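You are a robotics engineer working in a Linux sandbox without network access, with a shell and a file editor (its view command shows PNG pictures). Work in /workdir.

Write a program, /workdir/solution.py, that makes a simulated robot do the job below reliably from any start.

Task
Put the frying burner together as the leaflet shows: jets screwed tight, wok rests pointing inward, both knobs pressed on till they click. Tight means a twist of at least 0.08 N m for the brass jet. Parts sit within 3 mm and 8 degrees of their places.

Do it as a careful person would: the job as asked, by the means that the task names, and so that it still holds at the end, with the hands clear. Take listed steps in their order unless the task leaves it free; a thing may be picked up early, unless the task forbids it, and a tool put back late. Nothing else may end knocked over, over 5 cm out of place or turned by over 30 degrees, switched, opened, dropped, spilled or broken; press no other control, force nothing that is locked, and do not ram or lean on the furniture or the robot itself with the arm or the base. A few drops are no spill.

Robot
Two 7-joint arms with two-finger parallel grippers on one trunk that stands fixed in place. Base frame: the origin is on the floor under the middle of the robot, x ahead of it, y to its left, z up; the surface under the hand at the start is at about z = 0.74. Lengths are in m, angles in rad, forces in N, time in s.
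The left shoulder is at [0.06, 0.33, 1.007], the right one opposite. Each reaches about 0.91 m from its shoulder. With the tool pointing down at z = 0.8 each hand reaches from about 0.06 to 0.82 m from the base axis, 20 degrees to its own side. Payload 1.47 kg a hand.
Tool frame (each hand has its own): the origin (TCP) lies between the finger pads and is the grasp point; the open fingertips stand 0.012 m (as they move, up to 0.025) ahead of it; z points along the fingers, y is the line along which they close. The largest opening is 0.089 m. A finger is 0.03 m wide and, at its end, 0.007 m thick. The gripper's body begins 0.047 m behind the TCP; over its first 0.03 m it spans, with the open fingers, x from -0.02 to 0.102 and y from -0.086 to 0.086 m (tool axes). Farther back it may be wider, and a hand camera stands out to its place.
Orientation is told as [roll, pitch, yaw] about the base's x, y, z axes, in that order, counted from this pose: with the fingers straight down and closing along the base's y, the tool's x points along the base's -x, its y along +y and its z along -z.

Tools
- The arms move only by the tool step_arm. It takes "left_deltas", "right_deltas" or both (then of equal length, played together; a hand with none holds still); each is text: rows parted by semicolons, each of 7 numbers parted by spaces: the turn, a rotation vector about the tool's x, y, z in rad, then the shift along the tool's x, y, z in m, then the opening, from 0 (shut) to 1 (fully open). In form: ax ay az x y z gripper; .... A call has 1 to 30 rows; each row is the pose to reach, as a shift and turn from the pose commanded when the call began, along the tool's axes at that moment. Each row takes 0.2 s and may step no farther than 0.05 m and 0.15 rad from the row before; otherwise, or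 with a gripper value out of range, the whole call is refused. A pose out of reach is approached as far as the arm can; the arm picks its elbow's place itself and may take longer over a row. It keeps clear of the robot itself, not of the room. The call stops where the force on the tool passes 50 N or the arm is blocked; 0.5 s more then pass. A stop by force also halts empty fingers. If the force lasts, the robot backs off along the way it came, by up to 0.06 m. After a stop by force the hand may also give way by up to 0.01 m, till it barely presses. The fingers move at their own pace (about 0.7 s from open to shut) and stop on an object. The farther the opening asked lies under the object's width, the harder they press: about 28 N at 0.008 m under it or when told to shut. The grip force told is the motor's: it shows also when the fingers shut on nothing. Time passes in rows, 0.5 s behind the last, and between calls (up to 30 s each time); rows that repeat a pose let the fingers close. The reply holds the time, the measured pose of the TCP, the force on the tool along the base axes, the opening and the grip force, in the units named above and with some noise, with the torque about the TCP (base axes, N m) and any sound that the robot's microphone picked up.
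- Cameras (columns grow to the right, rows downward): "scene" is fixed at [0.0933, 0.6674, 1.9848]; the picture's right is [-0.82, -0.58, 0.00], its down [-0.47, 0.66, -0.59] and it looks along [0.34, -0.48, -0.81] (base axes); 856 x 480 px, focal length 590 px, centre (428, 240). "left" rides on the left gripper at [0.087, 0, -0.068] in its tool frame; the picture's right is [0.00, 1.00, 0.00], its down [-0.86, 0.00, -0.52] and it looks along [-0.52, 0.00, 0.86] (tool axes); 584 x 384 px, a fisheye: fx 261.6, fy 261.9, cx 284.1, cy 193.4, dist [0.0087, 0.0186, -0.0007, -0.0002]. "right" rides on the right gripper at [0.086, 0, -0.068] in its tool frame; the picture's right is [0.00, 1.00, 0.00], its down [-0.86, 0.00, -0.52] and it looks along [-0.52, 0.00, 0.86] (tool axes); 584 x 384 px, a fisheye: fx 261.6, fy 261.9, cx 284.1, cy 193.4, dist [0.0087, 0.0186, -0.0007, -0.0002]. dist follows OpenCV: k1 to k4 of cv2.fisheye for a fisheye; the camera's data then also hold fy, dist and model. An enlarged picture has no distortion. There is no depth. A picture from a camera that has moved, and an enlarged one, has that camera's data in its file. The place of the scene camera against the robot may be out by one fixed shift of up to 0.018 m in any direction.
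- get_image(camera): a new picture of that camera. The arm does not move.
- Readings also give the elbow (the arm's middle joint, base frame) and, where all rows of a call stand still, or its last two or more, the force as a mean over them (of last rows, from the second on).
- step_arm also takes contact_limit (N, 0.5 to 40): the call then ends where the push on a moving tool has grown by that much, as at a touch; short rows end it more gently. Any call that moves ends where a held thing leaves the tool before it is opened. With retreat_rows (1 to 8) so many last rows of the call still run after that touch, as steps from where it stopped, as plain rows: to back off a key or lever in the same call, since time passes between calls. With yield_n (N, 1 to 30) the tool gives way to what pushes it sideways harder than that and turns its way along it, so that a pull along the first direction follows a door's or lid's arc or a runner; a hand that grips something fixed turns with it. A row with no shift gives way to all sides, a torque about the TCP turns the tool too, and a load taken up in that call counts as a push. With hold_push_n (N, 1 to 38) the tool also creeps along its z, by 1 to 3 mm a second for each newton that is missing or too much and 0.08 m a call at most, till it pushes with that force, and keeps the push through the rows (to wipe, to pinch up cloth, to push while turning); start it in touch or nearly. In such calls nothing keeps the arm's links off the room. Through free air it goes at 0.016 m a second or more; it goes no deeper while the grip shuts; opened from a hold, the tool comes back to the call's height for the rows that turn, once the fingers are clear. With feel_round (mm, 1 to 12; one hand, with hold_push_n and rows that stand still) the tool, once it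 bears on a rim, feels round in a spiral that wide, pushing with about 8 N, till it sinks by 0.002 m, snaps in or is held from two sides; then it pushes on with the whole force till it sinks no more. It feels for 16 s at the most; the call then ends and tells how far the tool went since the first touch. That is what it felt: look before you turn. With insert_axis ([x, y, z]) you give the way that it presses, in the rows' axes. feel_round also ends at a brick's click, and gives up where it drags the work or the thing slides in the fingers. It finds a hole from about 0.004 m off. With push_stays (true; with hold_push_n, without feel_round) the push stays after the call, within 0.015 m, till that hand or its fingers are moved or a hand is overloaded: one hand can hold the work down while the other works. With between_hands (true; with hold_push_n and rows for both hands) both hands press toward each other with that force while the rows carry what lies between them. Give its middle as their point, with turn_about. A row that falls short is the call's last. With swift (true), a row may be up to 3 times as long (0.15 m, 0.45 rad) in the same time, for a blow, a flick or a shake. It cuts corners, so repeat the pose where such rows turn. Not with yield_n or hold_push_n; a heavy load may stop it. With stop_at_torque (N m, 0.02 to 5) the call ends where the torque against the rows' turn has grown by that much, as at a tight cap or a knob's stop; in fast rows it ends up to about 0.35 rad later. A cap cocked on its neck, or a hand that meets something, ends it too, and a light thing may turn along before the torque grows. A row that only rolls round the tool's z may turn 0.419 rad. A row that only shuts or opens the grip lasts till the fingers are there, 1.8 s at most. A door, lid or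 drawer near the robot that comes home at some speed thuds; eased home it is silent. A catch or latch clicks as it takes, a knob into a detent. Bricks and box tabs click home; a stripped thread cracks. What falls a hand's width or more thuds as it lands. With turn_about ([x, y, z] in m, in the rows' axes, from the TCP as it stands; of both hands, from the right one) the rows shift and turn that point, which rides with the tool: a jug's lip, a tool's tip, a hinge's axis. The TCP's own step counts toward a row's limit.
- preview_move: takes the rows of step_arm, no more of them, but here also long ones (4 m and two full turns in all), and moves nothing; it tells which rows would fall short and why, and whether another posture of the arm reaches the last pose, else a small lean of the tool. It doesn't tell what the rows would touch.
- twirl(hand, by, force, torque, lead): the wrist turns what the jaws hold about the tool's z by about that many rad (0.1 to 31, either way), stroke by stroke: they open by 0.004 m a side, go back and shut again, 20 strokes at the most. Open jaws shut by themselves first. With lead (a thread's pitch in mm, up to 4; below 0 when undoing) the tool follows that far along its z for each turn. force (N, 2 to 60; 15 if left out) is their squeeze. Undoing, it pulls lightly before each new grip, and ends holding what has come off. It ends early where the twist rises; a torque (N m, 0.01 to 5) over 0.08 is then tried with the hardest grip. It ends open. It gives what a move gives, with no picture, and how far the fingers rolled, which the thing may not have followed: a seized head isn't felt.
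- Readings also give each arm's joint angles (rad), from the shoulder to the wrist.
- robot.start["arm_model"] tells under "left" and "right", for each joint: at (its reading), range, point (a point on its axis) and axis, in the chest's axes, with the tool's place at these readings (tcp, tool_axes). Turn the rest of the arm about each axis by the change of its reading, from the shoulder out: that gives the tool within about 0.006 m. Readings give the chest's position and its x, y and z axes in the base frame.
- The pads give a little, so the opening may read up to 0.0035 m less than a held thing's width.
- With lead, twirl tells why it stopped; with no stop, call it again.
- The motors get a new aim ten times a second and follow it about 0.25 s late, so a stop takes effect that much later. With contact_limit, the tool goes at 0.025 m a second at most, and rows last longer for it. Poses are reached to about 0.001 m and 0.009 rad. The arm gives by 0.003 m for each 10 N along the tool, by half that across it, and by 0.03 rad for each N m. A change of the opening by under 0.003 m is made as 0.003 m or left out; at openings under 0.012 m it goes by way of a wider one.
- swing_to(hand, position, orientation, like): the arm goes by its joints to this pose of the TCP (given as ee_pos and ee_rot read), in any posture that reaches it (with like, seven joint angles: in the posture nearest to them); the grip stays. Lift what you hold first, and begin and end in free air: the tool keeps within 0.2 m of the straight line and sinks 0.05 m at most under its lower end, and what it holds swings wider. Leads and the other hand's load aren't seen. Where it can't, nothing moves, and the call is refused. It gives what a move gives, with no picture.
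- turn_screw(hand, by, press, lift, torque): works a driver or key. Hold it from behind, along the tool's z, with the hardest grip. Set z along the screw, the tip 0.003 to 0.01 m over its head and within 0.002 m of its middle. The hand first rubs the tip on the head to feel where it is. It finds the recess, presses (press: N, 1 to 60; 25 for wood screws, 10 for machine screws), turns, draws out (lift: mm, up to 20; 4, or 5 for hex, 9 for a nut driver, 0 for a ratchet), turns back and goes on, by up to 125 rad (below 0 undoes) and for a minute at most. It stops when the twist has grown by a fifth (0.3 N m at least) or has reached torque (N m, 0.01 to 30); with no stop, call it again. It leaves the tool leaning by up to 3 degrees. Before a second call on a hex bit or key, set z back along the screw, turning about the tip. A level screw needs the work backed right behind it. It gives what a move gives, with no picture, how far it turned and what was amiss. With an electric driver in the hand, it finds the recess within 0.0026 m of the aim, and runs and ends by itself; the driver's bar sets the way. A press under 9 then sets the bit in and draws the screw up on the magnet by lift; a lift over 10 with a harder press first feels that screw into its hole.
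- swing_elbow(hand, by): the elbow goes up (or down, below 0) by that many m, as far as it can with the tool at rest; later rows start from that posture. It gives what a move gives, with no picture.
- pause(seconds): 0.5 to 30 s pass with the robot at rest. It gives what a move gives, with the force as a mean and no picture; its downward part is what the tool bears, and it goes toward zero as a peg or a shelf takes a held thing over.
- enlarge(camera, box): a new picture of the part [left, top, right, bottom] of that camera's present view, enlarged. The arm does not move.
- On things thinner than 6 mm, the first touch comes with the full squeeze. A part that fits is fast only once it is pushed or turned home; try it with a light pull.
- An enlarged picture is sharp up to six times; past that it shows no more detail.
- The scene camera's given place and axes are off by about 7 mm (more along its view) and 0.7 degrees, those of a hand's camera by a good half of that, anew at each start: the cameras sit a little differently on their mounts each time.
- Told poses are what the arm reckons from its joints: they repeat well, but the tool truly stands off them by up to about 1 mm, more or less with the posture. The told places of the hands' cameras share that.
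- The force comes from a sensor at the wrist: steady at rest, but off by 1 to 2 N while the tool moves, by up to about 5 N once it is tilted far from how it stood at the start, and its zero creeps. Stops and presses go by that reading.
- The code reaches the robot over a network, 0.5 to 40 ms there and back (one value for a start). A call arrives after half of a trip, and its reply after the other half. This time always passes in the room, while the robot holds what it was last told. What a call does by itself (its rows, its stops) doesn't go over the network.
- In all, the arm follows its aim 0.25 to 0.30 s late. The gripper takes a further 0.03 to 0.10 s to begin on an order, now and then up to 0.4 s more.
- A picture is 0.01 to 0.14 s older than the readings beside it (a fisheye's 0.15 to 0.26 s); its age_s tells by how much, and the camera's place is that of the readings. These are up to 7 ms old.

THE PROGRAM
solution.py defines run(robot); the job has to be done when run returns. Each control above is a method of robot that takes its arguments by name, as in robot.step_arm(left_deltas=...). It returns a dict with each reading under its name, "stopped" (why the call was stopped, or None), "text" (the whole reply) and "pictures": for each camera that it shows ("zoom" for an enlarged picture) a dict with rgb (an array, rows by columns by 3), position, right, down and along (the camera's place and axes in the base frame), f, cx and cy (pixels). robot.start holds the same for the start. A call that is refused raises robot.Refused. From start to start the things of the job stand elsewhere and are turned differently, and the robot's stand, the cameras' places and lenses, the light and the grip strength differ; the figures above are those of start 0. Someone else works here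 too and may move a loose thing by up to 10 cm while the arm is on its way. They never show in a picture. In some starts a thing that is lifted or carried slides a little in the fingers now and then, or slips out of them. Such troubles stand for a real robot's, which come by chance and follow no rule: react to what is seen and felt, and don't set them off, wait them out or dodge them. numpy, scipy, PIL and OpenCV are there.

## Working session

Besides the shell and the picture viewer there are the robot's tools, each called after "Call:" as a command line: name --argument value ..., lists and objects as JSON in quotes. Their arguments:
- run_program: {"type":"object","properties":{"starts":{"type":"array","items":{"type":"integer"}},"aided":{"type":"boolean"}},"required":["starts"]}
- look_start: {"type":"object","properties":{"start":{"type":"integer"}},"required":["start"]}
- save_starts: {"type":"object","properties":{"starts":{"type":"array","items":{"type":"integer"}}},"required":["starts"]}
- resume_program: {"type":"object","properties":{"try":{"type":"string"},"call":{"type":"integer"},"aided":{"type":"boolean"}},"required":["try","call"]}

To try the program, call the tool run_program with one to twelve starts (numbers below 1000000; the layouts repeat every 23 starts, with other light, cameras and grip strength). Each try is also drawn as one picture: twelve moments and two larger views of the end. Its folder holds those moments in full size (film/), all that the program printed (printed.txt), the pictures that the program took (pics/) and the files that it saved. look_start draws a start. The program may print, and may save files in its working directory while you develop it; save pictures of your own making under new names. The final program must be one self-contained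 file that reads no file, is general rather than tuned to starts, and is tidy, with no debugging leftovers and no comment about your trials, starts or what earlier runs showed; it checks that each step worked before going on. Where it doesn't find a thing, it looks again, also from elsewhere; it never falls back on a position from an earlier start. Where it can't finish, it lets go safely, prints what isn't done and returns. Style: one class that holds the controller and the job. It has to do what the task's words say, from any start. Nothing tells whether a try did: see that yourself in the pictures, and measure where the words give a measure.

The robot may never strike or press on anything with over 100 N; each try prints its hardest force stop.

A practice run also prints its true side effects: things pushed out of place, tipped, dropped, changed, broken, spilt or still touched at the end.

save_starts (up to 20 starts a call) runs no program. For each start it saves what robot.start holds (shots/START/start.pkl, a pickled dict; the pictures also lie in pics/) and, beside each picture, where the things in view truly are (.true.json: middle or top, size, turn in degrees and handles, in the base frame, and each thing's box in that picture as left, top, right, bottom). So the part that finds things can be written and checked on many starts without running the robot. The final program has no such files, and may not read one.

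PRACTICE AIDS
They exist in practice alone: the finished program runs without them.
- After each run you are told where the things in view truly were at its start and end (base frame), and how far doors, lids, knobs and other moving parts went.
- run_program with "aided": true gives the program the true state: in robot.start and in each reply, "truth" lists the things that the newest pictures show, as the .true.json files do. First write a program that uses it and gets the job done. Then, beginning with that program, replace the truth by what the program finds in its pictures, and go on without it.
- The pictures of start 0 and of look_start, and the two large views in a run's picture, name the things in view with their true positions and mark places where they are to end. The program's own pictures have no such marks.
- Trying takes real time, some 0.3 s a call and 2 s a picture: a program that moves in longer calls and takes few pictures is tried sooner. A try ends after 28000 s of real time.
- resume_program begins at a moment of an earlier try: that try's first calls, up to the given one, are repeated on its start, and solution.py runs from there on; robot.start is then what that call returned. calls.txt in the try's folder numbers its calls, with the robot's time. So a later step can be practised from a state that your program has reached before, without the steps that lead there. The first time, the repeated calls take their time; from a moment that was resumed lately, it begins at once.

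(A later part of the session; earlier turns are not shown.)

```bash
cd /workdir && cat dev/src/00_head* dev/src/50_find*
```

```text
"""Assembles the frying burner as its leaflet shows.

The hand cameras are calibrated on the burner base, the loose parts are found in a survey of the
table, and each part is then measured from close by, gripped, measured again in the fingers, fitted
under force control and checked in a picture.  Poses are 4 x 4 matrices; shapes are given in mm.
"""
from contextlib import suppress
from itertools import product
from types import SimpleNamespace as Record

import cv2
import numpy as np
from scipy.spatial import ConvexHull
from scipy.spatial.transform import Rotation

MM = 0.001

# The robot.
HANDS = ('left', 'right')
SIDE = {'left': 1, 'right': -1}
TOOL_DOWN = np.diag([-1.0, 1.0, -1.0, 1.0])
FULL_OPENING = 0.0887
WRIST_BEHIND, WRIST_ASIDE, WRIST_REACH = 0.247, 0.076, 0.640
UPPER_ARM, FOREARM, FOREARM_CRANK = 0.301, 0.351, 0.218
LOFTY = 0.30            # height over the table at which an arm may swing freely
HOVER = 0.035           # height from which a part or a seat is looked at

# The burner.
DECK, DISC = 0.050, 0.127       # height and radius of the base
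STUD_CIRCLE, SOCKET_CIRCLE = 0.040, 0.100
STEMS = {'red knob': (-0.148, 0.027), 'black knob': (-0.148, -0.027)}
PITCH, THREAD = 0.0011, 19.0    # of the jets' thread, and its length in rad

# Finding things.
WORK_AREA = ((-0.43, 0.33), (-0.58, 0.58))                  # about the middle of the base
MAP_ORIGIN, MAP_SIZE = np.array([0, -0.85]), (1300, 1700)   # of the height maps
CERTAIN, SURE, LIKELY = 0.55, 0.45, 0.25                    # agreement between a shape's edges and the pictures
SCAN = ((0.40, 0.25, 0.5), (0.55, 0.22, 1.57), (0.50, 0.33, 3.14),
        (0.64, 0.40, 4.7), (0.64, 0.36, 5.8))               # x, y and yaw of the left hand's first looks
FAINT = {'spreader': 1.3}                                   # allowance for bare steel on a steel table
NEARBY = 0.22           # how far from where it went missing a part is looked for at first
TILE, ATTITUDE_STEP = 0.06, 0.35                            # of the search for a part that is propped up
ANY_WAY = (0.005, 0.005, 0.005, 0.2, 0.2, 0.2)              # the slack of a fit to such a part

# Fitting and fastening.
ROUNDS = 20             # moves, searches and setbacks allowed for one part
UPRIGHT = 0.98          # cosine of the greatest tilt of a part that stands on its foot
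TIPPED = 0.33           # tilt from which a round part drops back onto its foot
SLIDE = 0.012           # how far a part may have slid in the fingers
DRAG = 0.035            # how far a part that no grip fits is dragged at a time
SEATED = 0.0045         # a part that stays higher than this is on the rim of its seat
STROKE_STEP = 0.12      # turn of a jet from one row to the next
SNUG = 0.07             # twist (N m) that ends the quick strokes
LAST_STROKE = 1.1       # the longest turn in small steps that follows them
TWISTS = (0.15, 0.125, 0.105)   # that the last stroke has to show, try by try; the task asks for 0.08
SQUARE = 0.025          # turn of the head on its post that is left as it is
BETWEEN_JETS = 0.09     # turn round the head that shut fingers make between two jets before they push one
VERBOSE = False  # DEV

# How many there are of each thing, its order of symmetry, the cue that gives it away from above,
# and the radii (mm) between which that cue shows.
THINGS = {
    'rack': (1, 2, 'cream', 0, 50),
    'head': (1, 6, 'brass', 34, 46),
    'shield': (1, 24, 'any', 64, 78),
    'seal': (1, 24, 'red', 14, 25),
    'red knob': (1, 24, 'red', 0, 14),
    'rest': (4, 1, 'dark', 0, 12),
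    'black knob': (1, 24, 'dark', 0, 14),
    'jet': (6, 24, 'brass', 0, 7),
    'spreader': (1, 24, 'any', 0, 20),
}

# Ways to grip: the point between the pads (mm), the turns of the fingers round the part and their
# roll (degrees), the width and how far the fingertips reach past the point (mm), and a handicap.
# Grips with a handicap of MAKESHIFT serve only to get a part out of a tight spot.
MAKESHIFT = 3.0
KNOB_GRIPS = [((0, 0, 26), (0,), 0, 34, (6, 9), 0), ((0, 0, 7), (0,), 0, 24, (3,), MAKESHIFT)]
GRIPS = {
    'seal': [((0, 0, 4.5), (0,), 0, 50, (2.8,), 0)],
    'head': [((0, 0, 28), range(0, 60, 15), 0, 32, (9, 5), 0),
             ((40, 0, 21.5), range(0, 360, 30), 0, 8, (4.5,), MAKESHIFT)],
    'jet': [((0, 0, 21.5), (0,), 0, 16, (5, 4, 8), 0),
            ((0, 0, 9), (0,), 0, 19, (5, 2), MAKESHIFT),
            ((0, 0, 15.5), (0,), 90, 31, (6, 2), MAKESHIFT)],
    'spreader': [((0, 0, 23.5), (0,), 0, 50, (7, 4), 0),
                 ((0, 0, 6), (0,), 0, 26, (2,), MAKESHIFT)],
    'shield': [((0, 71, 33), (0, 180), 0, 4.4, (11, 7), 0)],
    'rest': [((0, 0, 60), (0, 180), 0, 11.8, (14, 7), 0),
             ((12.9, 0, 51), (90, 270), 0, 53.7, (6, 4), 0.6),
             ((0, 0, 58), (35, 145, 215, 325), 0, 36, (10,), MAKESHIFT),
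             ((20, 0, 54), (0, 180), 0, 11.8, (6,), MAKESHIFT),
             ((0, 0, 8), (0, 180), 0, 21.8, (5,), MAKESHIFT),
             ((0, 0, 10), (90, 270), 0, 31.6, (5,), MAKESHIFT)],
    'red knob': KNOB_GRIPS,
    'black knob': KNOB_GRIPS,
}
# Holds for turning a jet: the height of the fingertips over its foot, the fingers' opening as they let
# go, and the opening for which there has to be room all the way round.
BY_BARREL = Record(height=0.017, opening=0.0205, room=0.017)
BY_HEXAGON = Record(height=0.009, opening=0.0235, room=0.0235)
GAPS = ((0.005, 0.0), (0.0028, 0.35))      # between a part and each open finger, and the cost
LEANS = (0, 5, 10, 15, 20, 27, 35, 45, 55, 70, 90, 110, 135, 180)      # of the tool against a part, in degrees
ALL_ROUND = np.arange(24) * np.pi / 12


class BurnerJob:
    """The controller of both arms, and the job that they do."""

    def __init__(self, robot):
        self.robot = robot
        self.now = dict(robot.start)
        self.shapes = self.make_shapes()
        chest = np.array(self.now['chest position'])
        self.shoulder = {h: chest + self.now['arm_model'][h]['point'][0] for h in HANDS}
        self.offset = {h: np.zeros(3) for h in HANDS}
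        self.aim = {h: self.tool(h) for h in HANDS}
        self.opening = {h: self.now[h + '_width'] for h in HANDS}
        self.mount_error = {h: np.eye(4) for h in HANDS}
        self.lens, self.mount, self.views = {}, {}, []
        for hand in HANDS:
            data = (robot.start['pictures'] if hand in robot.start['pictures']
                    else robot.get_image(camera=hand)['pictures'])[hand]
            self.mount[hand] = np.linalg.inv(self.tool(hand)) @ self.told_camera(data)
            self.lens[hand] = self.picture(hand, data)
            self.views.append(self.lens[hand])
        self.table = 0.74
        self.base = None
        self.fixtures = []      # the burner base and the leaflet
        self.seats = self.leaflet_steps()
        self.things = []        # loose parts, fitted parts and the jet rack
        self.active = None      # the hand that is out over the table
        self.held = None        # the part in the fingers
        self.in_hand = None     # its pose in the tool frame
        self.held_width = 0.0
        self.lost = None        # where a part went missing
        self.missed = []        # finds that a closer look did not bear out
        self.attempt = []       # the hand and the poses of the move under way
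        self.shunned = []       # those of the moves that have failed
        self.memo = {}          # hulls and grips, once worked out

    # ------------------------------------------------------------------ finding things

    def thing(self, kind, pose, host=None):
        """A thing on the table; one that is fitted has a host."""
        return Record(kind=kind, shape=self.shapes[kind], pose=pose, host=host, merit=0.0, patch=None)

    def middle(self, thing):
        return self.apply(thing.pose, thing.shape.centre)

    def corners(self, thing):
        return self.apply(thing.pose, thing.shape.corners)

    def lowest(self, thing):
        return self.corners(thing)[:, 2].min()

    def loose(self):
        return [thing for thing in self.things if thing.host is None]

    def around(self, thing):
        """All else that may hide a thing or be in the way."""
        return [other for other in self.fixtures + self.things if other is not thing]

    def resting_poses(self, kind):
        """The ways in which a thing can lie on a level surface, upright first, its middle over the origin."""
        shape = self.shapes[kind]
        planes = ConvexHull(shape.corners).equations
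        heights = -(planes[:, :3] @ shape.centre + planes[:, 3])
        overhangs = ((shape.centre + heights[:, None] * planes[:, :3]) @ planes[:, :3].T + planes[:, 3]).max(1)
        poses = {}
        for k in np.lexsort((overhangs, planes[:, 2].round(1))):
            x, y, z = planes[k, :3]
            key = (round(x, 1), round(y, 1), round(z, 1)) if THINGS[kind][1] == 1 else round(z, 1)
            if key not in poses and overhangs[k] < 1e-4:
                tilted = self.frame((0, 0, heights[k]), 0, np.arcsin(x), np.arctan2(-y, -z))
                poses[key] = tilted @ self.frame(-shape.centre)
        return list(poses.values())[:1 if kind in ('rack', 'head', 'shield', 'seal') else None]

    def cues(self, views):
        """Maps of the work area: how much it looks like brass, red and so on just above the table."""
        x, y = np.meshgrid(*(np.arange(*limits, 2 * MM) for limits in WORK_AREA), indexing='ij')
        points = np.float32(np.dstack([x, y, np.full_like(x, 0.015)]) + self.base[:3, 3])
        sums, total = 0, 1e-6
        for view in views:
            coarse = cv2.resize(points, None, fx=0.25, fy=0.25, interpolation=cv2.INTER_AREA)
            seen = ~self.unseen(view, coarse.reshape(-1, 3), self.fixtures).reshape(coarse.shape[:2])
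            seen = np.float32(cv2.resize(np.float32(seen), x.shape[::-1]) > 0.9)
            if not seen.any():
                continue
            picture = self.sample(self.smooth(view), self.project(view, points))
            fill = cv2.blur(picture * seen[..., None], (81, 81)) / (cv2.blur(seen, (81, 81))[..., None] + 1e-4)
            ground = cv2.medianBlur(np.uint8(np.where(seen[..., None] > 0, picture, fill)), 51)
            picture = np.log(picture + 10)
            contrast = picture - np.log(np.float32(ground) + 10)
            tint = picture - np.median(picture[seen > 0] - picture[seen > 0].mean(1, keepdims=True), axis=0)
            warm, red = tint[..., 0] - tint[..., 2], tint[..., 0] - tint[..., 1]
            cues = {'brass': np.minimum(warm / 0.7, 4 - 6 * red / np.maximum(warm, 0.1)),
                    'red': (red - 0.3) / 0.2,
                    'dark': np.minimum(-contrast.mean(2) / 0.35, 2 - np.abs(warm) / 0.2),
                    'cream': np.minimum(warm / 0.1, 3 - warm / 0.15),
                    'any': np.abs(contrast).max(2) / 0.2}
            weight = seen / np.linalg.norm(points - view.told[:3, 3], axis=2) ** 3
            sums = sums + weight * np.clip(list(cues.values()), 0, 1) ** 2
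            total = total + weight
        return Record(points=points, hidden=total < 3, maps=dict(zip(cues, sums / (total + 3))))

    def vacant(self, cues):
        """A map of where no known thing stands on the table."""
        free = np.ones(cues.points.shape[:2], np.uint8)
        for other in self.fixtures + self.things:
            for solid in other.shape.solids if other.kind != 'rack' else ():
                corners = self.apply(other.pose, solid)
                if corners[:, 2].min() < self.table + 0.03 and corners[:, 2].max() > self.table + 0.007:
                    cells = np.int32((corners[:, 1::-1] - cues.points[0, 0, 1::-1]) / (2 * MM) + 0.5)
                    cv2.fillConvexPoly(free, cv2.convexHull(cells), 0)
        return cv2.erode(free, np.ones((7, 7)))

    @staticmethod
    def remoteness(points, near):
        """How far points are from where a part went missing, if one did; 1 is the edge of the search."""
        return np.linalg.norm((points - (points if near is None else near))[..., :2], axis=-1) / NEARBY

    def candidates(self, kind, cues, near):
        """Yields the likeliest places of a kind of thing while one is lacking, apart from those known by then."""
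        _, _, cue, inner, outer = THINGS[kind]
        radius = np.hypot(*np.mgrid[-50:51, -50:51]) * 2
        inside, outside = (radius >= inner) & (radius <= outer), (radius > outer + 4) & (radius < outer + 20)
        clutter = np.maximum(cues.maps[cue], cues.hidden * (cue == 'any'))
        untried = np.uint8(self.remoteness(cues.points, near) < 1)
        for k in range(THINGS[kind][0] + 16):
            if not self.lacking(kind):
                return
            free = self.vacant(cues)
            surround = cv2.filter2D(clutter, -1, outside / outside.sum()) * (0.9 if cue == 'any' else 0.4)
            merit = cv2.filter2D(cues.maps[cue] * free, -1, inside / inside.sum()) - surround / (1 + 2 * (k % 3 == 2))
            merit *= untried * free
            if merit.max() < 0.04:
                return
            row, column = np.unravel_index(merit.argmax(), merit.shape)
            cv2.circle(untried, (int(column), int(row)), max(9, outer // 3), 0, -1)
            yield cues.points[row, column] - (0, 0, 0.015)

    def best_views(self, views, place, others, count=6):
        """The nearest views that show a place."""
        probes = place + self.block((-0.01, 0.01), (-0.01, 0.01), (0.01, 0.03))
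        merits = [np.mean(~self.unseen(view, probes, others)) / np.linalg.norm(view.told[:3, 3] - place) ** 2
                  for view in views]
        return [views[k] for k in np.argsort(merits)[::-1][:count] if merits[k] > 0]

    def support(self, place):
        """A place on the table, raised if it is on the rack."""
        for rack in (thing for thing in self.things if thing.kind == 'rack'):
            if (np.abs(self.apply(np.linalg.inv(rack.pose), place)) < (0.072, 0.047, 0.005)).all():
                return place + (0, 0, 0.008)
        return place

    def recognise(self, kind, place, views, tumbled):
        """A thing of this kind near a place, in the pose that suits the views best."""
        shape, symmetry, others = self.shapes[kind], THINGS[kind][1], self.around(None)
        views, best = self.best_views(views, place, others), self.thing(kind, self.frame(place))
        for k, resting in enumerate(self.resting_poses(kind)[:None if tumbled else 1]):
            period = 2 * np.pi / (symmetry if abs(resting[2, 2]) > 0.99 else 1)
            step = 0.08 if kind in ('rack', 'head') else np.pi / 12
            poses = [self.frame(self.support(place), yaw) @ resting for yaw in np.arange(0, period - 0.01, step)]
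            pose = self.sweep(shape, poses, views[:4], others, span=0.024 if kind in ('rack', 'rest') else 0.014)[0]
            pose = self.fit(shape, pose, views, others, reaches=(4, 3, 2, 1.5))
            merit = self.agreement(shape, pose, views, others)[0] - 0.03 * (k > 0)
            if merit > best.merit:
                best.pose, best.merit = pose, merit
            if merit > CERTAIN:
                break
        if tumbled and LIKELY < best.merit < CERTAIN and len(views) > 2:
            propped = self.fit(shape, best.pose, views, others, ANY_WAY, (4, 3, 2, 1.5))
            merit = self.agreement(shape, propped, views, others)[0] - 0.1
            if merit > best.merit:
                best.pose, best.merit = propped, merit
        return best

    def attitudes(self, kind):
        """Turns that cover all the ways in which a thing may be propped up."""
        return [self.frame(yaw=yaw, pitch=tilt) @ self.frame(yaw=spin)
                for tilt in np.arange(ATTITUDE_STEP / 2, np.pi, ATTITUDE_STEP)
                for yaw in np.arange(0, 2 * np.pi, ATTITUDE_STEP / np.sin(tilt))
                for spin in np.arange(0, 2 * np.pi / THINGS[kind][1], ATTITUDE_STEP)]

    def tiles(self, centre):
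        """Yields the patches round a place that hold something for a part to rest on, the nearest first."""
        heights = self.relief().fine
        places = self.block(*[np.arange(-3, 4) * TILE] * 2, [0]) + (*centre[:2], 0)
        probes = self.block(*[np.linspace(-0.05, 0.05, 11)] * 2, [0])
        for place in sorted(places, key=lambda place: self.remoteness(place, centre)):
            levels = self.sunk(heights, (place + probes)[:, None])
            if self.remoteness(place, centre) < 0.9 and levels.max() > self.table + 0.005:
                yield place + (0, 0, np.median(levels))

    def recognise_propped(self, kind, place, views):
        """A thing of this kind in the tile round a place that rests at any angle on or against others."""
        shape, others, heights = self.shapes[kind], self.around(None), self.relief().fine
        views, best, guesses = self.best_views(views, place, others, 4), self.thing(kind, self.frame(place)), []
        grid = self.block(*[np.linspace(-TILE / 2, TILE / 2, 13)] * 2, [0])
        for attitude in self.attitudes(kind):
            pose = self.frame(place) @ self.on_level(shape, attitude)
            points = self.apply(pose, shape.points[::len(shape.points) // 60])
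            shifts = grid + np.outer(self.sunk(heights, points + grid[:, None]), (0, 0, 1))
            scores = self.agreement(shape, pose, views, (), shifts, 2, 80)
            guesses.append((scores.max(), self.shifted(pose, *shifts[scores.argmax()])))
        for _, pose in sorted(guesses, key=lambda guess: -guess[0])[:10]:
            pose = self.fit(shape, pose, views, others, ANY_WAY, (5, 4, 3, 2, 1.5))
            merit = self.agreement(shape, pose, views, others)[0]
            if merit > best.merit:
                best.pose, best.merit = pose, merit
        return best

    def lacking(self, kind):
        """How many things of a kind are not known."""
        return THINGS[kind][0] - sum(thing.kind == kind for thing in self.things)

    def finds(self, views, near, fallen):
        """Yields what may be the things that are lacking: standing on the table, lying on it, and
        for one kind that may have fallen also propped up."""
        cues = self.cues(views)
        for tumbled, kind in product((False, True), THINGS):
            for place in self.candidates(kind, cues, near):
                yield self.recognise(kind, place, views, tumbled or kind == 'jet')
        for place in self.tiles(self.base[:3, 3] if near is None else near) if fallen else ():
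            if self.lacking(fallen):
                yield self.recognise_propped(fallen, place, views)

    def find_things(self, views, near=None, fallen=None):
        """Looks in the views for the things that are not known yet, near a place or everywhere.
        Doubtful finds come last."""
        def matches(found, others):
            return sum(np.linalg.norm(self.middle(found) - self.middle(other)) < 0.015 for other in others)

        def accept(found):
            parts = [thing for thing in self.things if thing.kind != 'rack']
            if self.lacking(found.kind) and not matches(found, parts):
                self.things.append(found)

        doubtful = []
        for found in self.finds(views, near, fallen):
            found.merit -= 0.15 * matches(found, [thing for thing in self.missed if thing.kind == found.kind])
            found.merit -= 0.1 * self.remoteness(self.middle(found), near)
            print('   ', found.kind, (self.middle(found) * 1000).round(), round(found.merit, 2), found.pose[2, 2].round(2)) if VERBOSE else 0  # DEV
            if found.merit > SURE:
                accept(found)
            elif found.merit > LIKELY:
                doubtful.append(found)
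        for found in sorted(doubtful, key=lambda found: -found.merit):
            accept(found)

    def find_leaflet(self, views):
        """The leaflet stands behind the base; it is not to be touched."""
        shape = self.shapes['leaflet']
        poses = [self.base @ self.frame((0.15, 0, 0), yaw) for yaw in np.arange(-0.3, 0.31, 0.05)]
        pose = self.sweep(shape, poses, views, self.fixtures, span=0.16, step=0.008, blur=3)[0]
        pose = self.fit(shape, pose, views, self.fixtures, reaches=(10, 6, 3))
        self.fixtures.append(self.thing('leaflet', pose))
```

```bash
cd /workdir && cat dev/src/60_plan* dev/src/65_survey*
```

```text
    # ------------------------------------------------------------------ planning

    def footprint(self, thing):
        """A thing's patch of the height maps: its first cell, its close-fitting and its widened heights."""
        if thing.patch is None or thing.patch.pose is not thing.pose:
            cells = (self.corners(thing)[:, :2] - MAP_ORIGIN) / MM
            first = np.int32(cells.min(0)) - 10
            heights = np.zeros(np.int32(cells.max(0)) + 12 - first, np.float32)
            for solid, planes in zip(thing.shape.solids, thing.shape.planes):
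                corners = self.apply(thing.pose, solid)
                cells = (corners[:, :2] - MAP_ORIGIN) / MM
                low, high = np.int32(cells.min(0)), np.int32(cells.max(0)) + 2
                covered = np.zeros(high - low, np.uint8)
                cv2.fillConvexPoly(covered, cv2.convexHull(np.int32((cells - low)[:, ::-1] * 16)), 1, shift=4)
                x, y = (MAP_ORIGIN[k] + np.arange(low[k], high[k]) * MM for k in (0, 1))
                top = np.full(covered.shape, corners[:, 2].max())
                for a, b, c, d in planes @ np.linalg.inv(thing.pose):
                    if 0.3 < c < 0.999 and len(planes) < 12:
                        top = np.minimum(top, -(a * x[:, None] + b * y + d) / c)
                part = heights[tuple(map(slice, low - first, high - first))]
                np.maximum(part, top * covered, out=part, casting='unsafe')
            maps = [cv2.dilate(heights, cv2.getStructuringElement(cv2.MORPH_ELLIPSE, (k, k))) for k in (3, 17)]
            thing.patch = Record(pose=thing.pose, first=first, maps=np.array(maps))
        return thing.patch

    def relief(self, *without):
        """Height maps of all that stands on the table, in cells of a millimetre: a close-fitting
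        one for the fingers and a widened one for the rest of the hand."""
        maps = np.full((2, *MAP_SIZE), self.table, np.float32)
        for thing in self.fixtures + self.things:
            if not any(thing is other for other in (*without, self.held)):
                patch = self.footprint(thing)
                part = maps[:, patch.first[0]:, patch.first[1]:][:, :patch.maps.shape[1], :patch.maps.shape[2]]
                np.maximum(part, patch.maps[:, :part.shape[1], :part.shape[2]], out=part)
        return Record(fine=maps[0], wide=maps[1])

    @staticmethod
    def sunk(heights, points):
        """How deep the deepest of some points lies in a height map."""
        cells = np.clip(np.int32((points[..., :2] - MAP_ORIGIN) / MM + 0.5), 0, np.array(heights.shape) - 1)
        return (heights[cells[..., 0], cells[..., 1]] - points[..., 2]).max(-1)

    @staticmethod
    def skin(xs, ys, zs, spacing):
        """Points on the faces of a block, given in mm."""
        lines = [np.linspace(*span, int(np.ceil((span[1] - span[0]) / spacing)) + 1) for span in (xs, ys, zs)]
        points = np.stack(np.meshgrid(*lines), -1).reshape(-1, 3)
        return points[((points == points.min(0)) | (points == points.max(0))).any(1)] * MM

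    def hull(self, width, gap):
        """Points on a hand that is open by a gap on each side of a width: on the fingers, on two
        looser sleeves round them, and on the rest of the hand."""
        key = round(width, 4), gap
        if key not in self.memo:
            tip, pad = max(self.fingertip(width), self.fingertip(width + 2 * gap)) / MM, (width / 2 + gap) / MM
            rib = tip - 46, tip - 12
            parts = [np.vstack([self.skin((-15 - more, 15 + more), (pad, pad + 7.2 + more), (tip - 14, tip), step),
                                self.skin((-15 - more, 15 + more), (pad, pad + 7.2 + more), (tip - 46, tip - 17), 5),
                                self.skin((-9 - more, 9 + more), (pad + 8, pad + 13.7 + more), rib, 4)])
                     for more, step in ((0, 2.5), (2, 4), (5, 4))]
            parts.append(np.vstack([self.skin((-14, 14), (0, pad + 20), (-60, tip - 44), 10),
                                    self.skin((-14, 14), (0, pad + 36), (-60, tip - 53), 10),
                                    self.skin((-14, 14), (0, pad + 50), (-90, tip - 63), 10),
                                    self.skin((-27, 27), (0, 55), (-150, -47), 12),
                                    self.skin((-58, -33), (0, 25), (-140, -78), 12),
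                                    self.skin((68, 112), (0, 24), (-112, -59), 12),
                                    self.skin((20, 112), (0, 15), (-170, -112), 15),
                                    self.skin((-42, 42), (0, 42), (-290, -150), 21)]))
            self.memo[key] = [np.float32(np.vstack([part, part * (1, -1, 1)])) for part in parts]
        return self.memo[key]

    @staticmethod
    def spread(poses, points):
        """The points as each of the poses places them."""
        return points @ np.float32(poses[:, :3, :3]).transpose(0, 2, 1) + np.float32(poses[:, None, :3, 3])

    def crowding(self, relief, poses, width, gap):
        """The cost of lowering the open hand into each pose; infinite where it would touch something."""
        fingers, sleeve, loose_sleeve, body = self.hull(width, gap)
        costs = np.full(len(poses), np.inf)
        clear = np.flatnonzero((poses[:, 2, 2] < -0.55) & (np.abs(poses[:, 2, 1]) < 0.14))
        for points in (fingers[::16], fingers):
            clear = clear[self.sunk(relief.fine, self.spread(poses[clear], points)) < -0.0008]
            if not len(clear):
                return costs
        near = [self.sunk(relief.fine, self.spread(poses[clear], points)) > 0.002 for points in (sleeve, loose_sleeve)]
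        room = -self.sunk(relief.wide, self.spread(poses[clear], body))
        costs[clear] = np.where(room > 0.002, 0.5 * near[0] + 0.2 * near[1] + 20 * np.maximum(0.02 - room, 0), np.inf)
        return costs

    def strain(self, hand, relief, poses):
        """The cost of each pose to an arm; infinite where it is out of reach, or where the wrist is
        too low or too far across."""
        arm = self.arm_state(hand, np.array([poses, self.shifted(poses, z=0.04)]))
        stretch, turn, bend = arm.stretch.max(0), np.abs(arm.turn[0]), arm.bend[0]
        tilt = np.arccos(np.clip(-poses[:, 2, 2], -1, 1))
        underside = self.block(*[np.linspace(-0.075, 0.075, 11)] * 2, [-0.06])
        low = self.sunk(relief.wide, arm.wrist[0, :, None] + underside) > 0
        across = -SIDE[hand] * arm.wrist[0, :, 1] > 0.6 * arm.wrist[0, :, 0]
        costs = 0.04 * turn + 25 * np.maximum(stretch - WRIST_REACH + 0.015, 0) + 0.8 * tilt ** 2
        costs += 3 * np.maximum(-SIDE[hand] * poses[:, 1, 3] - 0.1, 0) + 5 * np.maximum(0.3 - stretch, 0)
        costs += 4 * np.maximum(0.35 - bend, 0)
        for pose in (pose for user, pose in self.shunned if user == hand):
            close = np.linalg.norm(poses[:, :3, 3] - pose[:3, 3], axis=1) < 0.03
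            costs += 2 * (close & ((poses[:, :3, :3] * pose[:3, :3]).sum((1, 2)) > 2.85))
        beyond = (stretch > WRIST_REACH) | (turn > np.pi - 0.4 - 0.4 * tilt) | (bend < 0.05)
        return np.where(beyond | low | across, np.inf, costs)

    def grip_pose(self, middle, width, depth, lean=0.0, yaw=0.0, roll=0.0, aside=0.0):
        """The tool's pose when a point lies between the pads, that far aside and behind the fingertips."""
        return (self.frame(middle, yaw, 0, roll) @ self.frame(pitch=lean) @ TOOL_DOWN
                @ self.frame((-aside, 0, depth - self.fingertip(width))))

    def grips(self, kind):
        """All ways to grip a kind of part, the handiest first."""
        if kind not in self.memo:
            grips, leans = [], np.radians(sorted({*LEANS, *(-lean for lean in LEANS)}))
            for middle, yaws, roll, width, depths, handicap in GRIPS[kind]:
                for yaw, depth, lean, aside in product(np.radians(yaws), depths, leans, (0, 5, -5, 10, -10)):
                    pose = self.grip_pose(np.array(middle) * MM, width * MM, depth * MM,
                                          lean, yaw, np.radians(roll), aside * MM)
                    cost = handicap + 0.15 * depths.index(depth) + 0.004 * aside ** 2 + min(abs(lean), 1)
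                    grips.append(Record(pose=pose, width=width * MM, cost=cost, makeshift=handicap == MAKESHIFT))
            self.memo[kind] = sorted(grips, key=lambda grip: grip.cost)
        return self.memo[kind]

    def pinches(self, part):
        """Makeshift grips from straight above across a part, however it lies; the best meet it at
        opposite points, on steep faces and over its middle."""
        points, grips = self.apply(part.pose, part.shape.points), []
        inverse = np.linalg.inv(self.alike(part.kind, part.pose)[0])
        for yaw, depth, aside in product(ALL_ROUND, np.arange(0.01, 0.04, 0.005), (0, 0.012, -0.012)):
            tips = self.frame((*self.middle(part)[:2], points[:, 2].max() - depth), yaw) @ self.frame((aside, 0, 0))
            local = self.apply(np.linalg.inv(tips), points)
            held, upper = (local[(np.abs(local[:, 0]) < 0.015) & (local[:, 2] > level)] for level in (0.001, 0.007))
            if len(upper) and 0.008 < np.ptp(held[:, 1]) < 0.07:
                width, centre = np.ptp(held[:, 1]), (0, (held[:, 1].min() + held[:, 1].max()) / 2, 0)
                one, other = (held[side > side.max() - MM].mean(0) for side in (held[:, 1], -held[:, 1]))
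                slant = max(np.hypot(*(one - other)[::2]) / width, (width - np.ptp(upper[:, 1])) / 0.012)
                lever = np.hypot(*((one + other) / 2 + (aside, 0, 0))[:2])
                pose = inverse @ self.grip_pose(self.apply(tips, centre), width, 0, yaw=yaw)
                if slant < 0.6:
                    grips.append(Record(pose=pose, width=width, cost=3 * slant + 50 * lever, makeshift=True))
        return sorted(grips, key=lambda grip: grip.cost)

    def touches(self, part):
        """Ways to set the shut fingertips on the top of a part, in the form of grips."""
        points, grips = self.apply(part.pose, part.shape.points), []
        inverse = np.linalg.inv(self.alike(part.kind, part.pose)[0])
        for shift in self.block(*[(0, 0.006, -0.006, 0.012, -0.012)] * 2, [0]):
            place = self.middle(part) + shift
            under = points[np.linalg.norm(points[:, :2] - place[:2], axis=1) < 0.012]
            for yaw in ALL_ROUND if len(under) else ():
                pose = self.grip_pose((*place[:2], under[:, 2].max() + 0.003), 0, 0, yaw=yaw)
                grips.append(Record(pose=inverse @ pose, width=0, cost=150 * np.linalg.norm(shift), makeshift=True))
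        return sorted(grips, key=lambda grip: grip.cost)

    def alike(self, kind, pose):
        """The poses that are the same to the fingers, by the part's symmetry."""
        count, axis = THINGS[kind][1], pose[:3, 2]
        if count == 24 and abs(axis[2]) < 0.95:
            pose = self.frame(pose[:3, 3], np.arctan2(axis[1], axis[0]), np.arccos(axis[2]))
        return np.array([pose @ self.frame(yaw=k * 2 * np.pi / count) for k in range(count)])

    def plans(self, part, goals, makeshift=False, extra=0, grips=None):
        """Ways to take a part and to bring it into one of the goal poses with the same grip, best first."""
        relief, cleared, starts, plans = self.relief(), self.relief(part), self.alike(part.kind, part.pose), []
        for grip in self.grips(part.kind) if grips is None else grips:
            if grip.makeshift and not makeshift or len(plans) > 8 and grip.cost > min(plan.cost for plan in plans):
                break
            ends = []
            for poses, heights in ((starts @ grip.pose, relief), (goals @ grip.pose, cleared)):
                costs = np.array([self.crowding(heights, poses, grip.width, gap) + cost for gap, cost in GAPS])
                ends.append(Record(poses=poses, costs=costs.min(0), gaps=np.array(GAPS)[costs.argmin(0), 0]))
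                if np.isinf(costs).all():
                    break
            else:
                for hand in HANDS:
                    take, leave = (end.costs + self.strain(hand, relief, end.poses) for end in ends)
                    turns = [self.arm_state(hand, end.poses).turn for end in ends]
                    costs = take[:, None] + leave + 0.03 * np.abs(turns[0][:, None] - turns[1]) + extra
                    i, k = np.unravel_index(costs.argmin(), costs.shape)
                    if np.isfinite(costs[i, k]):
                        plans.append(Record(hand=hand, part=part, grip=grip, relay=False, slide=False,
                                            take=ends[0].poses[i], take_gap=ends[0].gaps[i],
                                            leave=ends[1].poses[k], leave_gap=ends[1].gaps[k],
                                            cost=costs[i, k] + grip.cost + 0.2 * (hand != self.active)))
        return sorted(plans, key=lambda plan: plan.cost)

    def free_spots(self, part):
        """Empty places on the table that both arms reach easily, the best for a part first."""
        relief, spots = self.relief(), []
        room = cv2.distanceTransform(np.uint8(relief.fine < self.table + 0.002), cv2.DIST_L2, 3) * MM
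        x, y = np.meshgrid(*(MAP_ORIGIN[k] + np.arange(room.shape[k]) * MM for k in (0, 1)), indexing='ij')
        radius = np.linalg.norm(part.shape.corners[:, :2], axis=1).max()
        far = np.maximum(*(np.hypot(x - self.shoulder[hand][0], y - self.shoulder[hand][1]) for hand in HANDS))
        costs = (12 * np.maximum(radius + 0.07 - room, 0) + 2 * np.maximum(far - 0.66, 0)
                 + 0.5 * np.hypot(x - part.pose[0, 3], y - part.pose[1, 3]))
        across, along = np.abs(y - self.base[1, 3]), x - self.base[0, 3]
        costs[(room < radius + 0.02) | (along < -0.32) | (along > 0.05) | (across > 0.42)] = np.inf
        while len(spots) < 6 and np.isfinite(costs.min()):
            cell = np.unravel_index(costs.argmin(), costs.shape)
            spots.append(np.array([x[cell], y[cell], self.table]))
            costs[np.hypot(x - x[cell], y - y[cell]) < 0.1] = np.inf
        return spots

    def laid_down(self, kind, spot, resting):
        """A resting pose at a spot, at all headings; a round part may also be left a little tipped on its foot."""
        poses = [self.alike(kind, resting)[0]]
        if THINGS[kind][1] == 24 and resting[2, 2] > UPRIGHT:
            poses += [self.on_level(self.shapes[kind], self.frame(pitch=tilt)) for tilt in (TIPPED, -TIPPED)]
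        return np.array([self.frame(spot, yaw) @ pose for pose in poses for yaw in ALL_ROUND])

    def prospect(self, part, pose, seats):
        """The cost of the next move if a part lay in this pose: into its seat, or else onto its foot."""
        present, part.pose = part.pose, pose
        if pose[2, 2] < UPRIGHT:
            seats = self.laid_down(part.kind, (*self.middle(part)[:2], self.table), self.resting_poses(part.kind)[0])
        plans, part.pose = self.plans(part, seats), present
        return min([plan.cost for plan in plans] + [20]) + 3 * (pose[2, 2] < UPRIGHT)

    def on_level(self, shape, pose):
        """A pose with the same turn in which a shape touches a level surface, its middle over the origin."""
        return self.shifted(pose, *-self.apply(pose, shape.centre)[:2], -self.apply(pose, shape.corners)[:, 2].min())

    def relay_plans(self, part, seats):
        """Ways to move a part to a free spot from which it gets on better: stood up, or else as it lies."""
        as_it_lies = self.on_level(part.shape, part.pose)
        restings = [pose for pose in self.resting_poses(part.kind) if pose[2, 2] > part.pose[2, 2] + 0.2]
        here, spots, relays = (*self.middle(part)[:2], self.table), self.free_spots(part), []
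        for resting, spot in [*product(restings, [here] + spots), *product([as_it_lies], spots)]:
            goals = self.laid_down(part.kind, spot, resting)
            if self.plans(part, goals, resting is as_it_lies):
                if THINGS[part.kind][1] > 1 and abs(resting[2, 2]) > UPRIGHT:
                    ahead = self.prospect(part, goals[0], seats) + 0.3 * (np.abs(goals[:, 2, 2]) < UPRIGHT)
                else:
                    goals = goals[::2]
                    ahead = np.array([self.prospect(part, goal, seats) for goal in goals])
                    ahead = 0.6 * ahead + 0.2 * (np.roll(ahead, 1) + np.roll(ahead, -1))
                for plan in self.plans(part, goals, resting is as_it_lies, ahead - ahead.min()):
                    plan.cost, plan.relay = plan.cost + ahead.min() + 0.5, True
                    relays.append(plan)
                if relays and min(plan.cost for plan in relays) < 9:
                    break
        return relays

    def toppling_plans(self, part):
        """Ways to tip a part that stands on its head so far that it drops onto its side when it is let go."""
        for tilt, spot in product((1.55, 1.3), self.free_spots(part)):
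            tipped = [self.on_level(part.shape, part.pose @ self.frame(pitch=sign * tilt)) for sign in (1, -1)]
            plans = self.plans(part, np.vstack([self.laid_down(part.kind, spot, pose) for pose in tipped]), True)
            for plan in plans:
                plan.relay, plan.leave_gap = True, 0.016
            if plans:
                return plans
        return []

    def way_out(self, part):
        """The level shift that takes a part from under the base's disc, if it is there."""
        points = self.apply(part.pose, part.shape.points)
        low, centre = points[points[:, 2] < self.table + 0.04], self.base[:3, 3]
        if not len(low) or np.hypot(*(low - centre)[:, :2].T).min() > DISC + 0.002:
            return None
        relief, ways = self.relief(part, self.fixtures[0]), []
        radial = np.arctan2(*(self.middle(part) - centre)[1::-1])
        for angle in radial + np.radians(np.arange(-60, 61, 10)):
            steps = np.arange(0.002, 0.2, 0.002)[:, None, None] * (np.cos(angle), np.sin(angle), 0)
            count = np.argmax(np.linalg.norm((low + steps - centre)[..., :2], axis=2).min(1) > DISC + 0.01) + 1
            touches = (self.sunk(relief.fine, (low + steps[:count])[..., None, :]) > 0.002).sum()
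            ways.append((touches + count, steps[count - 1, 0]))
        return min(ways, key=lambda way: way[0])[1]

    def sliding_plans(self, part, shift, grips=None):
        """Ways to slide a part by a level shift."""
        goals = self.shifted(self.alike(part.kind, part.pose), *shift)
        plans = self.plans(part, goals, True, np.where(np.eye(len(goals)), 0, np.inf), grips)
        for plan in plans:
            plan.slide = True
        return plans

    def dragging_plans(self, part):
        """Ways to drag a part toward open ground, past as little as may be."""
        heights, shifts, touches = self.relief(part).fine, self.lathe([(DRAG, 0)], 24), self.touches(part)
        room = cv2.distanceTransform(np.uint8(heights < self.lowest(part) + 0.007), cv2.DIST_L2, 3) * MM
        paths = self.apply(part.pose, part.shape.points) + np.linspace(0.1, 1, 10)[:, None, None, None] * shifts[:, None]
        blocked = (self.sunk(heights, paths[..., None, :]) > 0.002).mean((0, 2))
        costs = 0.3 * blocked - self.sunk(room, (*self.middle(part)[:2], 0) + shifts[:, None])
        return next(filter(None, (self.sliding_plans(part, shifts[k], touches) for k in costs.argsort()[:5])), [])

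    def removal_plans(self, part, grips=None):
        """Ways to lift a part to a free spot as it lies."""
        for spot in self.free_spots(part) if self.way_out(part) is None else ():
            goals = self.laid_down(part.kind, spot, self.on_level(part.shape, part.pose))
            plans = self.plans(part, goals[:24], True, 0, grips)
            for plan in plans:
                plan.relay = True
            if plans:
                return plans
        return []

    def next_moves(self, part, seats):
        """The plans that bring a part into its seat or nearer to that, best first."""
        shift = self.way_out(part)
        if shift is not None:
            return self.sliding_plans(part, shift)
        if part.pose[2, 2] < -0.7:
            return self.toppling_plans(part)
        plans = self.plans(part, seats, extra=0 if part.pose[2, 2] > UPRIGHT else 12)
        if not plans or plans[0].cost > 2:
            plans += self.relay_plans(part, seats)
        return sorted(plans, key=lambda plan: plan.cost)

    def freeing_moves(self, part):
        """Plans for a part that no grip fits: to take a loose neighbour away, to pinch it, or to drag it."""
        def distance(other):
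            return np.linalg.norm(self.corners(other) - self.middle(part), axis=1).min()

        neighbours = [other for other in self.loose() if other is not part and other.kind != 'rack']
        removals = (self.removal_plans(other) for other in sorted(neighbours, key=distance) if distance(other) < 0.06)
        return (next(filter(None, removals), None) or self.removal_plans(part, self.pinches(part))
                or self.dragging_plans(part))

    # ------------------------------------------------------------------ getting to know the table

    def spot_base(self):
        """Roughly where the burner base stands, if the views so far show its blue disc."""
        x, y = np.meshgrid(np.arange(0.3, 1.0, 4 * MM), np.arange(-0.5, 0.5, 4 * MM), indexing='ij')
        points, blue = np.dstack([x, y, np.full_like(x, self.table + DECK)]), np.zeros(x.shape, np.float32)
        for view in self.views:
            colour = self.sample(self.smooth(view), self.project(view, points))
            seen = ~self.unseen(view, points.reshape(-1, 3)).reshape(x.shape)
            blue = np.maximum(blue, seen & (colour[..., 2] > 1.45 * colour[..., 0] + 5))
        disc = np.float32(np.hypot(*np.mgrid[-32:33, -32:33]) * 4 * MM < DISC)
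        share = cv2.filter2D(blue, -1, disc / disc.sum(), borderType=cv2.BORDER_CONSTANT)
        self.log('blue', share.max())  # DEV
        return points[np.unravel_index(share.argmax(), share.shape)] - (0, 0, DECK) if share.max() > 0.4 else None

    def circle_base(self, hand, rough):
        """Pictures of the base with the wrist turned all round, and once leaning."""
        way = rough - self.shoulder[hand]
        distance, heading = np.hypot(*way[:2]), np.arctan2(way[1], way[0])
        stations = [(min(0.66, 0.92 * distance), 0.19, turn, 0) for turn in (5.6, 3.9, 2.2, 0.5)]
        stations += [(distance - 0.09, 0.16, 0.5, -0.55)]
        views = []
        for reach, height, turn, lean in stations:
            place = (*(self.shoulder[hand] + way * reach / distance)[:2], self.table + height)
            self.travel(hand, self.down_pose(place, heading + SIDE[hand] * turn, lean), FULL_OPENING)
            views += self.look(hand, self.lathe([(DISC, DECK)], 16) + rough)
        return views

    def match_base(self, hand, rough, views):
        """The pose of the base; how the hand's camera sits on its mount is found along with it."""
        plain, base, results = self.shapes['plain base'], self.shapes['base'], []
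        wide, close = views[-10::2], views[-9::2]
        for shift in ((0, 0, 0), *(0.006 * np.eye(3)), *(-0.006 * np.eye(3))):
            self.mount_error[hand] = self.frame(shift)
            pose = self.sweep(plain, [self.frame(rough)], wide, span=0.04, blur=3)[0]
            pose = self.fit(plain, pose, views, (), (0.02, 0.02, 0, 0, 0, 0), (15, 12, 10, 8, 6, 4, 3), pose, hand)
            turned = [pose @ self.frame(yaw=yaw) for yaw in np.arange(-0.4, 0.41, 0.02)]
            pose = self.sweep(base, turned, wide, span=0)[0]
            pose = self.fit(base, pose, views, (), (0.01, 0.01, 0.005, 0, 0, 0.1), (3, 3, 2, 2, 1, 1), pose, hand)
            results.append((self.agreement(base, pose, close)[0], pose, self.mount_error[hand]))
            if results[-1][0] > 0.62:
                break
        merit, pose, self.mount_error[hand] = max(results, key=lambda result: result[0])
        self.log('base', hand, [round(r[0], 2) for r in results], pose[:3, 3] * 1000, self.yaw_of(pose))  # DEV
        return pose if merit > SURE else None

    def calibrate(self, hand):
        """The base as this hand finds it by sight and, for its height, by touch; None if it doesn't."""
        views = self.scan(hand)
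        self.views += views
        rough = self.spot_base()
        if rough is None:
            return None
        views = views + self.circle_base(hand, rough)
        self.views += views[-10::2]
        pose = self.match_base(hand, rough, views)
        if pose is None:
            return None
        deck = self.grip_pose(self.apply(pose, (-0.097, 0, DECK)), 0, 0, yaw=SIDE[hand] * np.pi / 2)
        self.travel(hand, self.shifted(deck, z=0.05), 0)
        pose = self.shifted(pose, z=self.lower(hand, deck, 0.012))
        self.rise(hand, 0.08)
        pose = self.fit(self.shapes['base'], pose, views, (), (0.01, 0.01, 0, 0, 0, 0.1), (3, 2, 1, 1, 0.7), pose, hand)
        self.log('touched', hand, pose[:3, 3] * 1000, self.difference(np.eye(4), self.mount_error[hand]) * 1000,  # DEV
                 self.agreement(self.shapes['base'], pose, views[-9::2]))  # DEV
        return pose

    def scan(self, hand):
        """Wide pictures of this hand's half of the table."""
        views = []
        for x, y, yaw in SCAN:
            self.travel(hand, self.down_pose((x, SIDE[hand] * y, self.table + 0.24), SIDE[hand] * yaw), FULL_OPENING)
            views.append(self.snap(hand))
        return views

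    def survey(self):
        """Finds the base with each hand, then the leaflet and the loose things."""
        bases = {}
        for hand in HANDS[::-1]:
            self.use(hand)
            for _ in range(3):
                bases[hand] = self.calibrate(hand)
                if bases[hand] is not None:
                    break
            else:
                raise RuntimeError('the burner base was not found')
        self.base = self.frame(np.mean([pose[:3, 3] for pose in bases.values()], axis=0),
                               np.mean([self.yaw_of(pose) for pose in bases.values()]))
        self.table = self.base[2, 3]
        for hand in HANDS:
            self.offset[hand] = self.base[:3, 3] - bases[hand][:3, 3]
            self.aim[hand] = self.shifted(self.aim[hand], *self.offset[hand])
        self.fixtures = [self.thing('base', self.base), self.thing('feet', self.base)]
        self.find_leaflet(self.views)
        self.find_things(self.views)
        self.views = []
        self.log_things()  # DEV

    def vantage(self, hand, relief, place, yaw):
        """A free pose above a place from which to look at it with the wrist turned so, or None."""
        shifts = self.block(np.arange(-0.2, 0.11, 0.025), np.arange(-0.15, 0.16, 0.025), (0.19, 0.24))
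        poses = np.array([self.down_pose((*place[:2], self.table) + shift, yaw) for shift in shifts])
        costs = self.crowding(relief, poses, 0.08, 0.004) + self.strain(hand, relief, poses)
        costs += 8 * np.linalg.norm(shifts, axis=1)
        return poses[costs.argmin()] if np.isfinite(costs.min()) else None

    def look_round(self, points):
        """Wide and enlarged pictures of some points from up to four sides."""
        place, relief, views = points.mean(0), self.relief(), []
        hand = min(HANDS, key=lambda hand: abs(place[1] - self.shoulder[hand][1]) - 0.15 * (hand == self.active))
        heading = np.arctan2(*(place - self.shoulder[hand])[1::-1])
        self.use(hand)
        for turn in (0.9, 2.4, 3.9, 5.4):
            pose = self.vantage(hand, relief, place, heading + SIDE[hand] * turn)
            if pose is not None:
                self.travel(hand, pose, FULL_OPENING)
                views += self.look(hand, points)
        return views

    def review(self, seat, views, place=None):
        """Forgets the loose things that the views show to be gone, and looks for all that is missing:
        first in the seat that is being filled."""
        for thing in self.loose():
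            near = self.best_views(views, thing.pose[:3, 3], self.around(thing), 4)
            if len(near) > 1 and np.linalg.norm(near[0].told[:3, 3] - thing.pose[:3, 3]) < 0.42:
                if self.measure(thing, near, span=0.004) < max(LIKELY, 0.6 * min(thing.merit, 0.6)):
                    self.forget(thing)
        near = self.best_views(views, self.seat_pose(seat)[:3, 3] + (0, 0, 0.02), self.around(None), 4)
        if self.lacking(seat.kind) and len(near) > 1:
            seat.part = self.thing(seat.kind, self.seat_pose(seat), seat.host)
            self.things.append(seat.part)
            if not self.sits(seat, near, SURE):
                self.forget(seat.part)
                seat.part = None
        self.find_things(views, place, seat.kind)
        self.log_things()  # DEV

    def search(self, seat, place):
        """Looks for the missing parts for a seat: round the place where one was lost, then all over the table."""
        views = [] if place is None else self.look_round(place[None])[::2]
        if views:
            self.review(seat, views, place)
        if self.lacking(seat.kind) and seat.part is None:
            views = []
            for hand in sorted(HANDS, key=lambda hand: hand != self.active):
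                self.use(hand)
                views += self.scan(hand) + self.circle_base(hand, self.base[:3, 3])[::2]
            self.review(seat, views)
```

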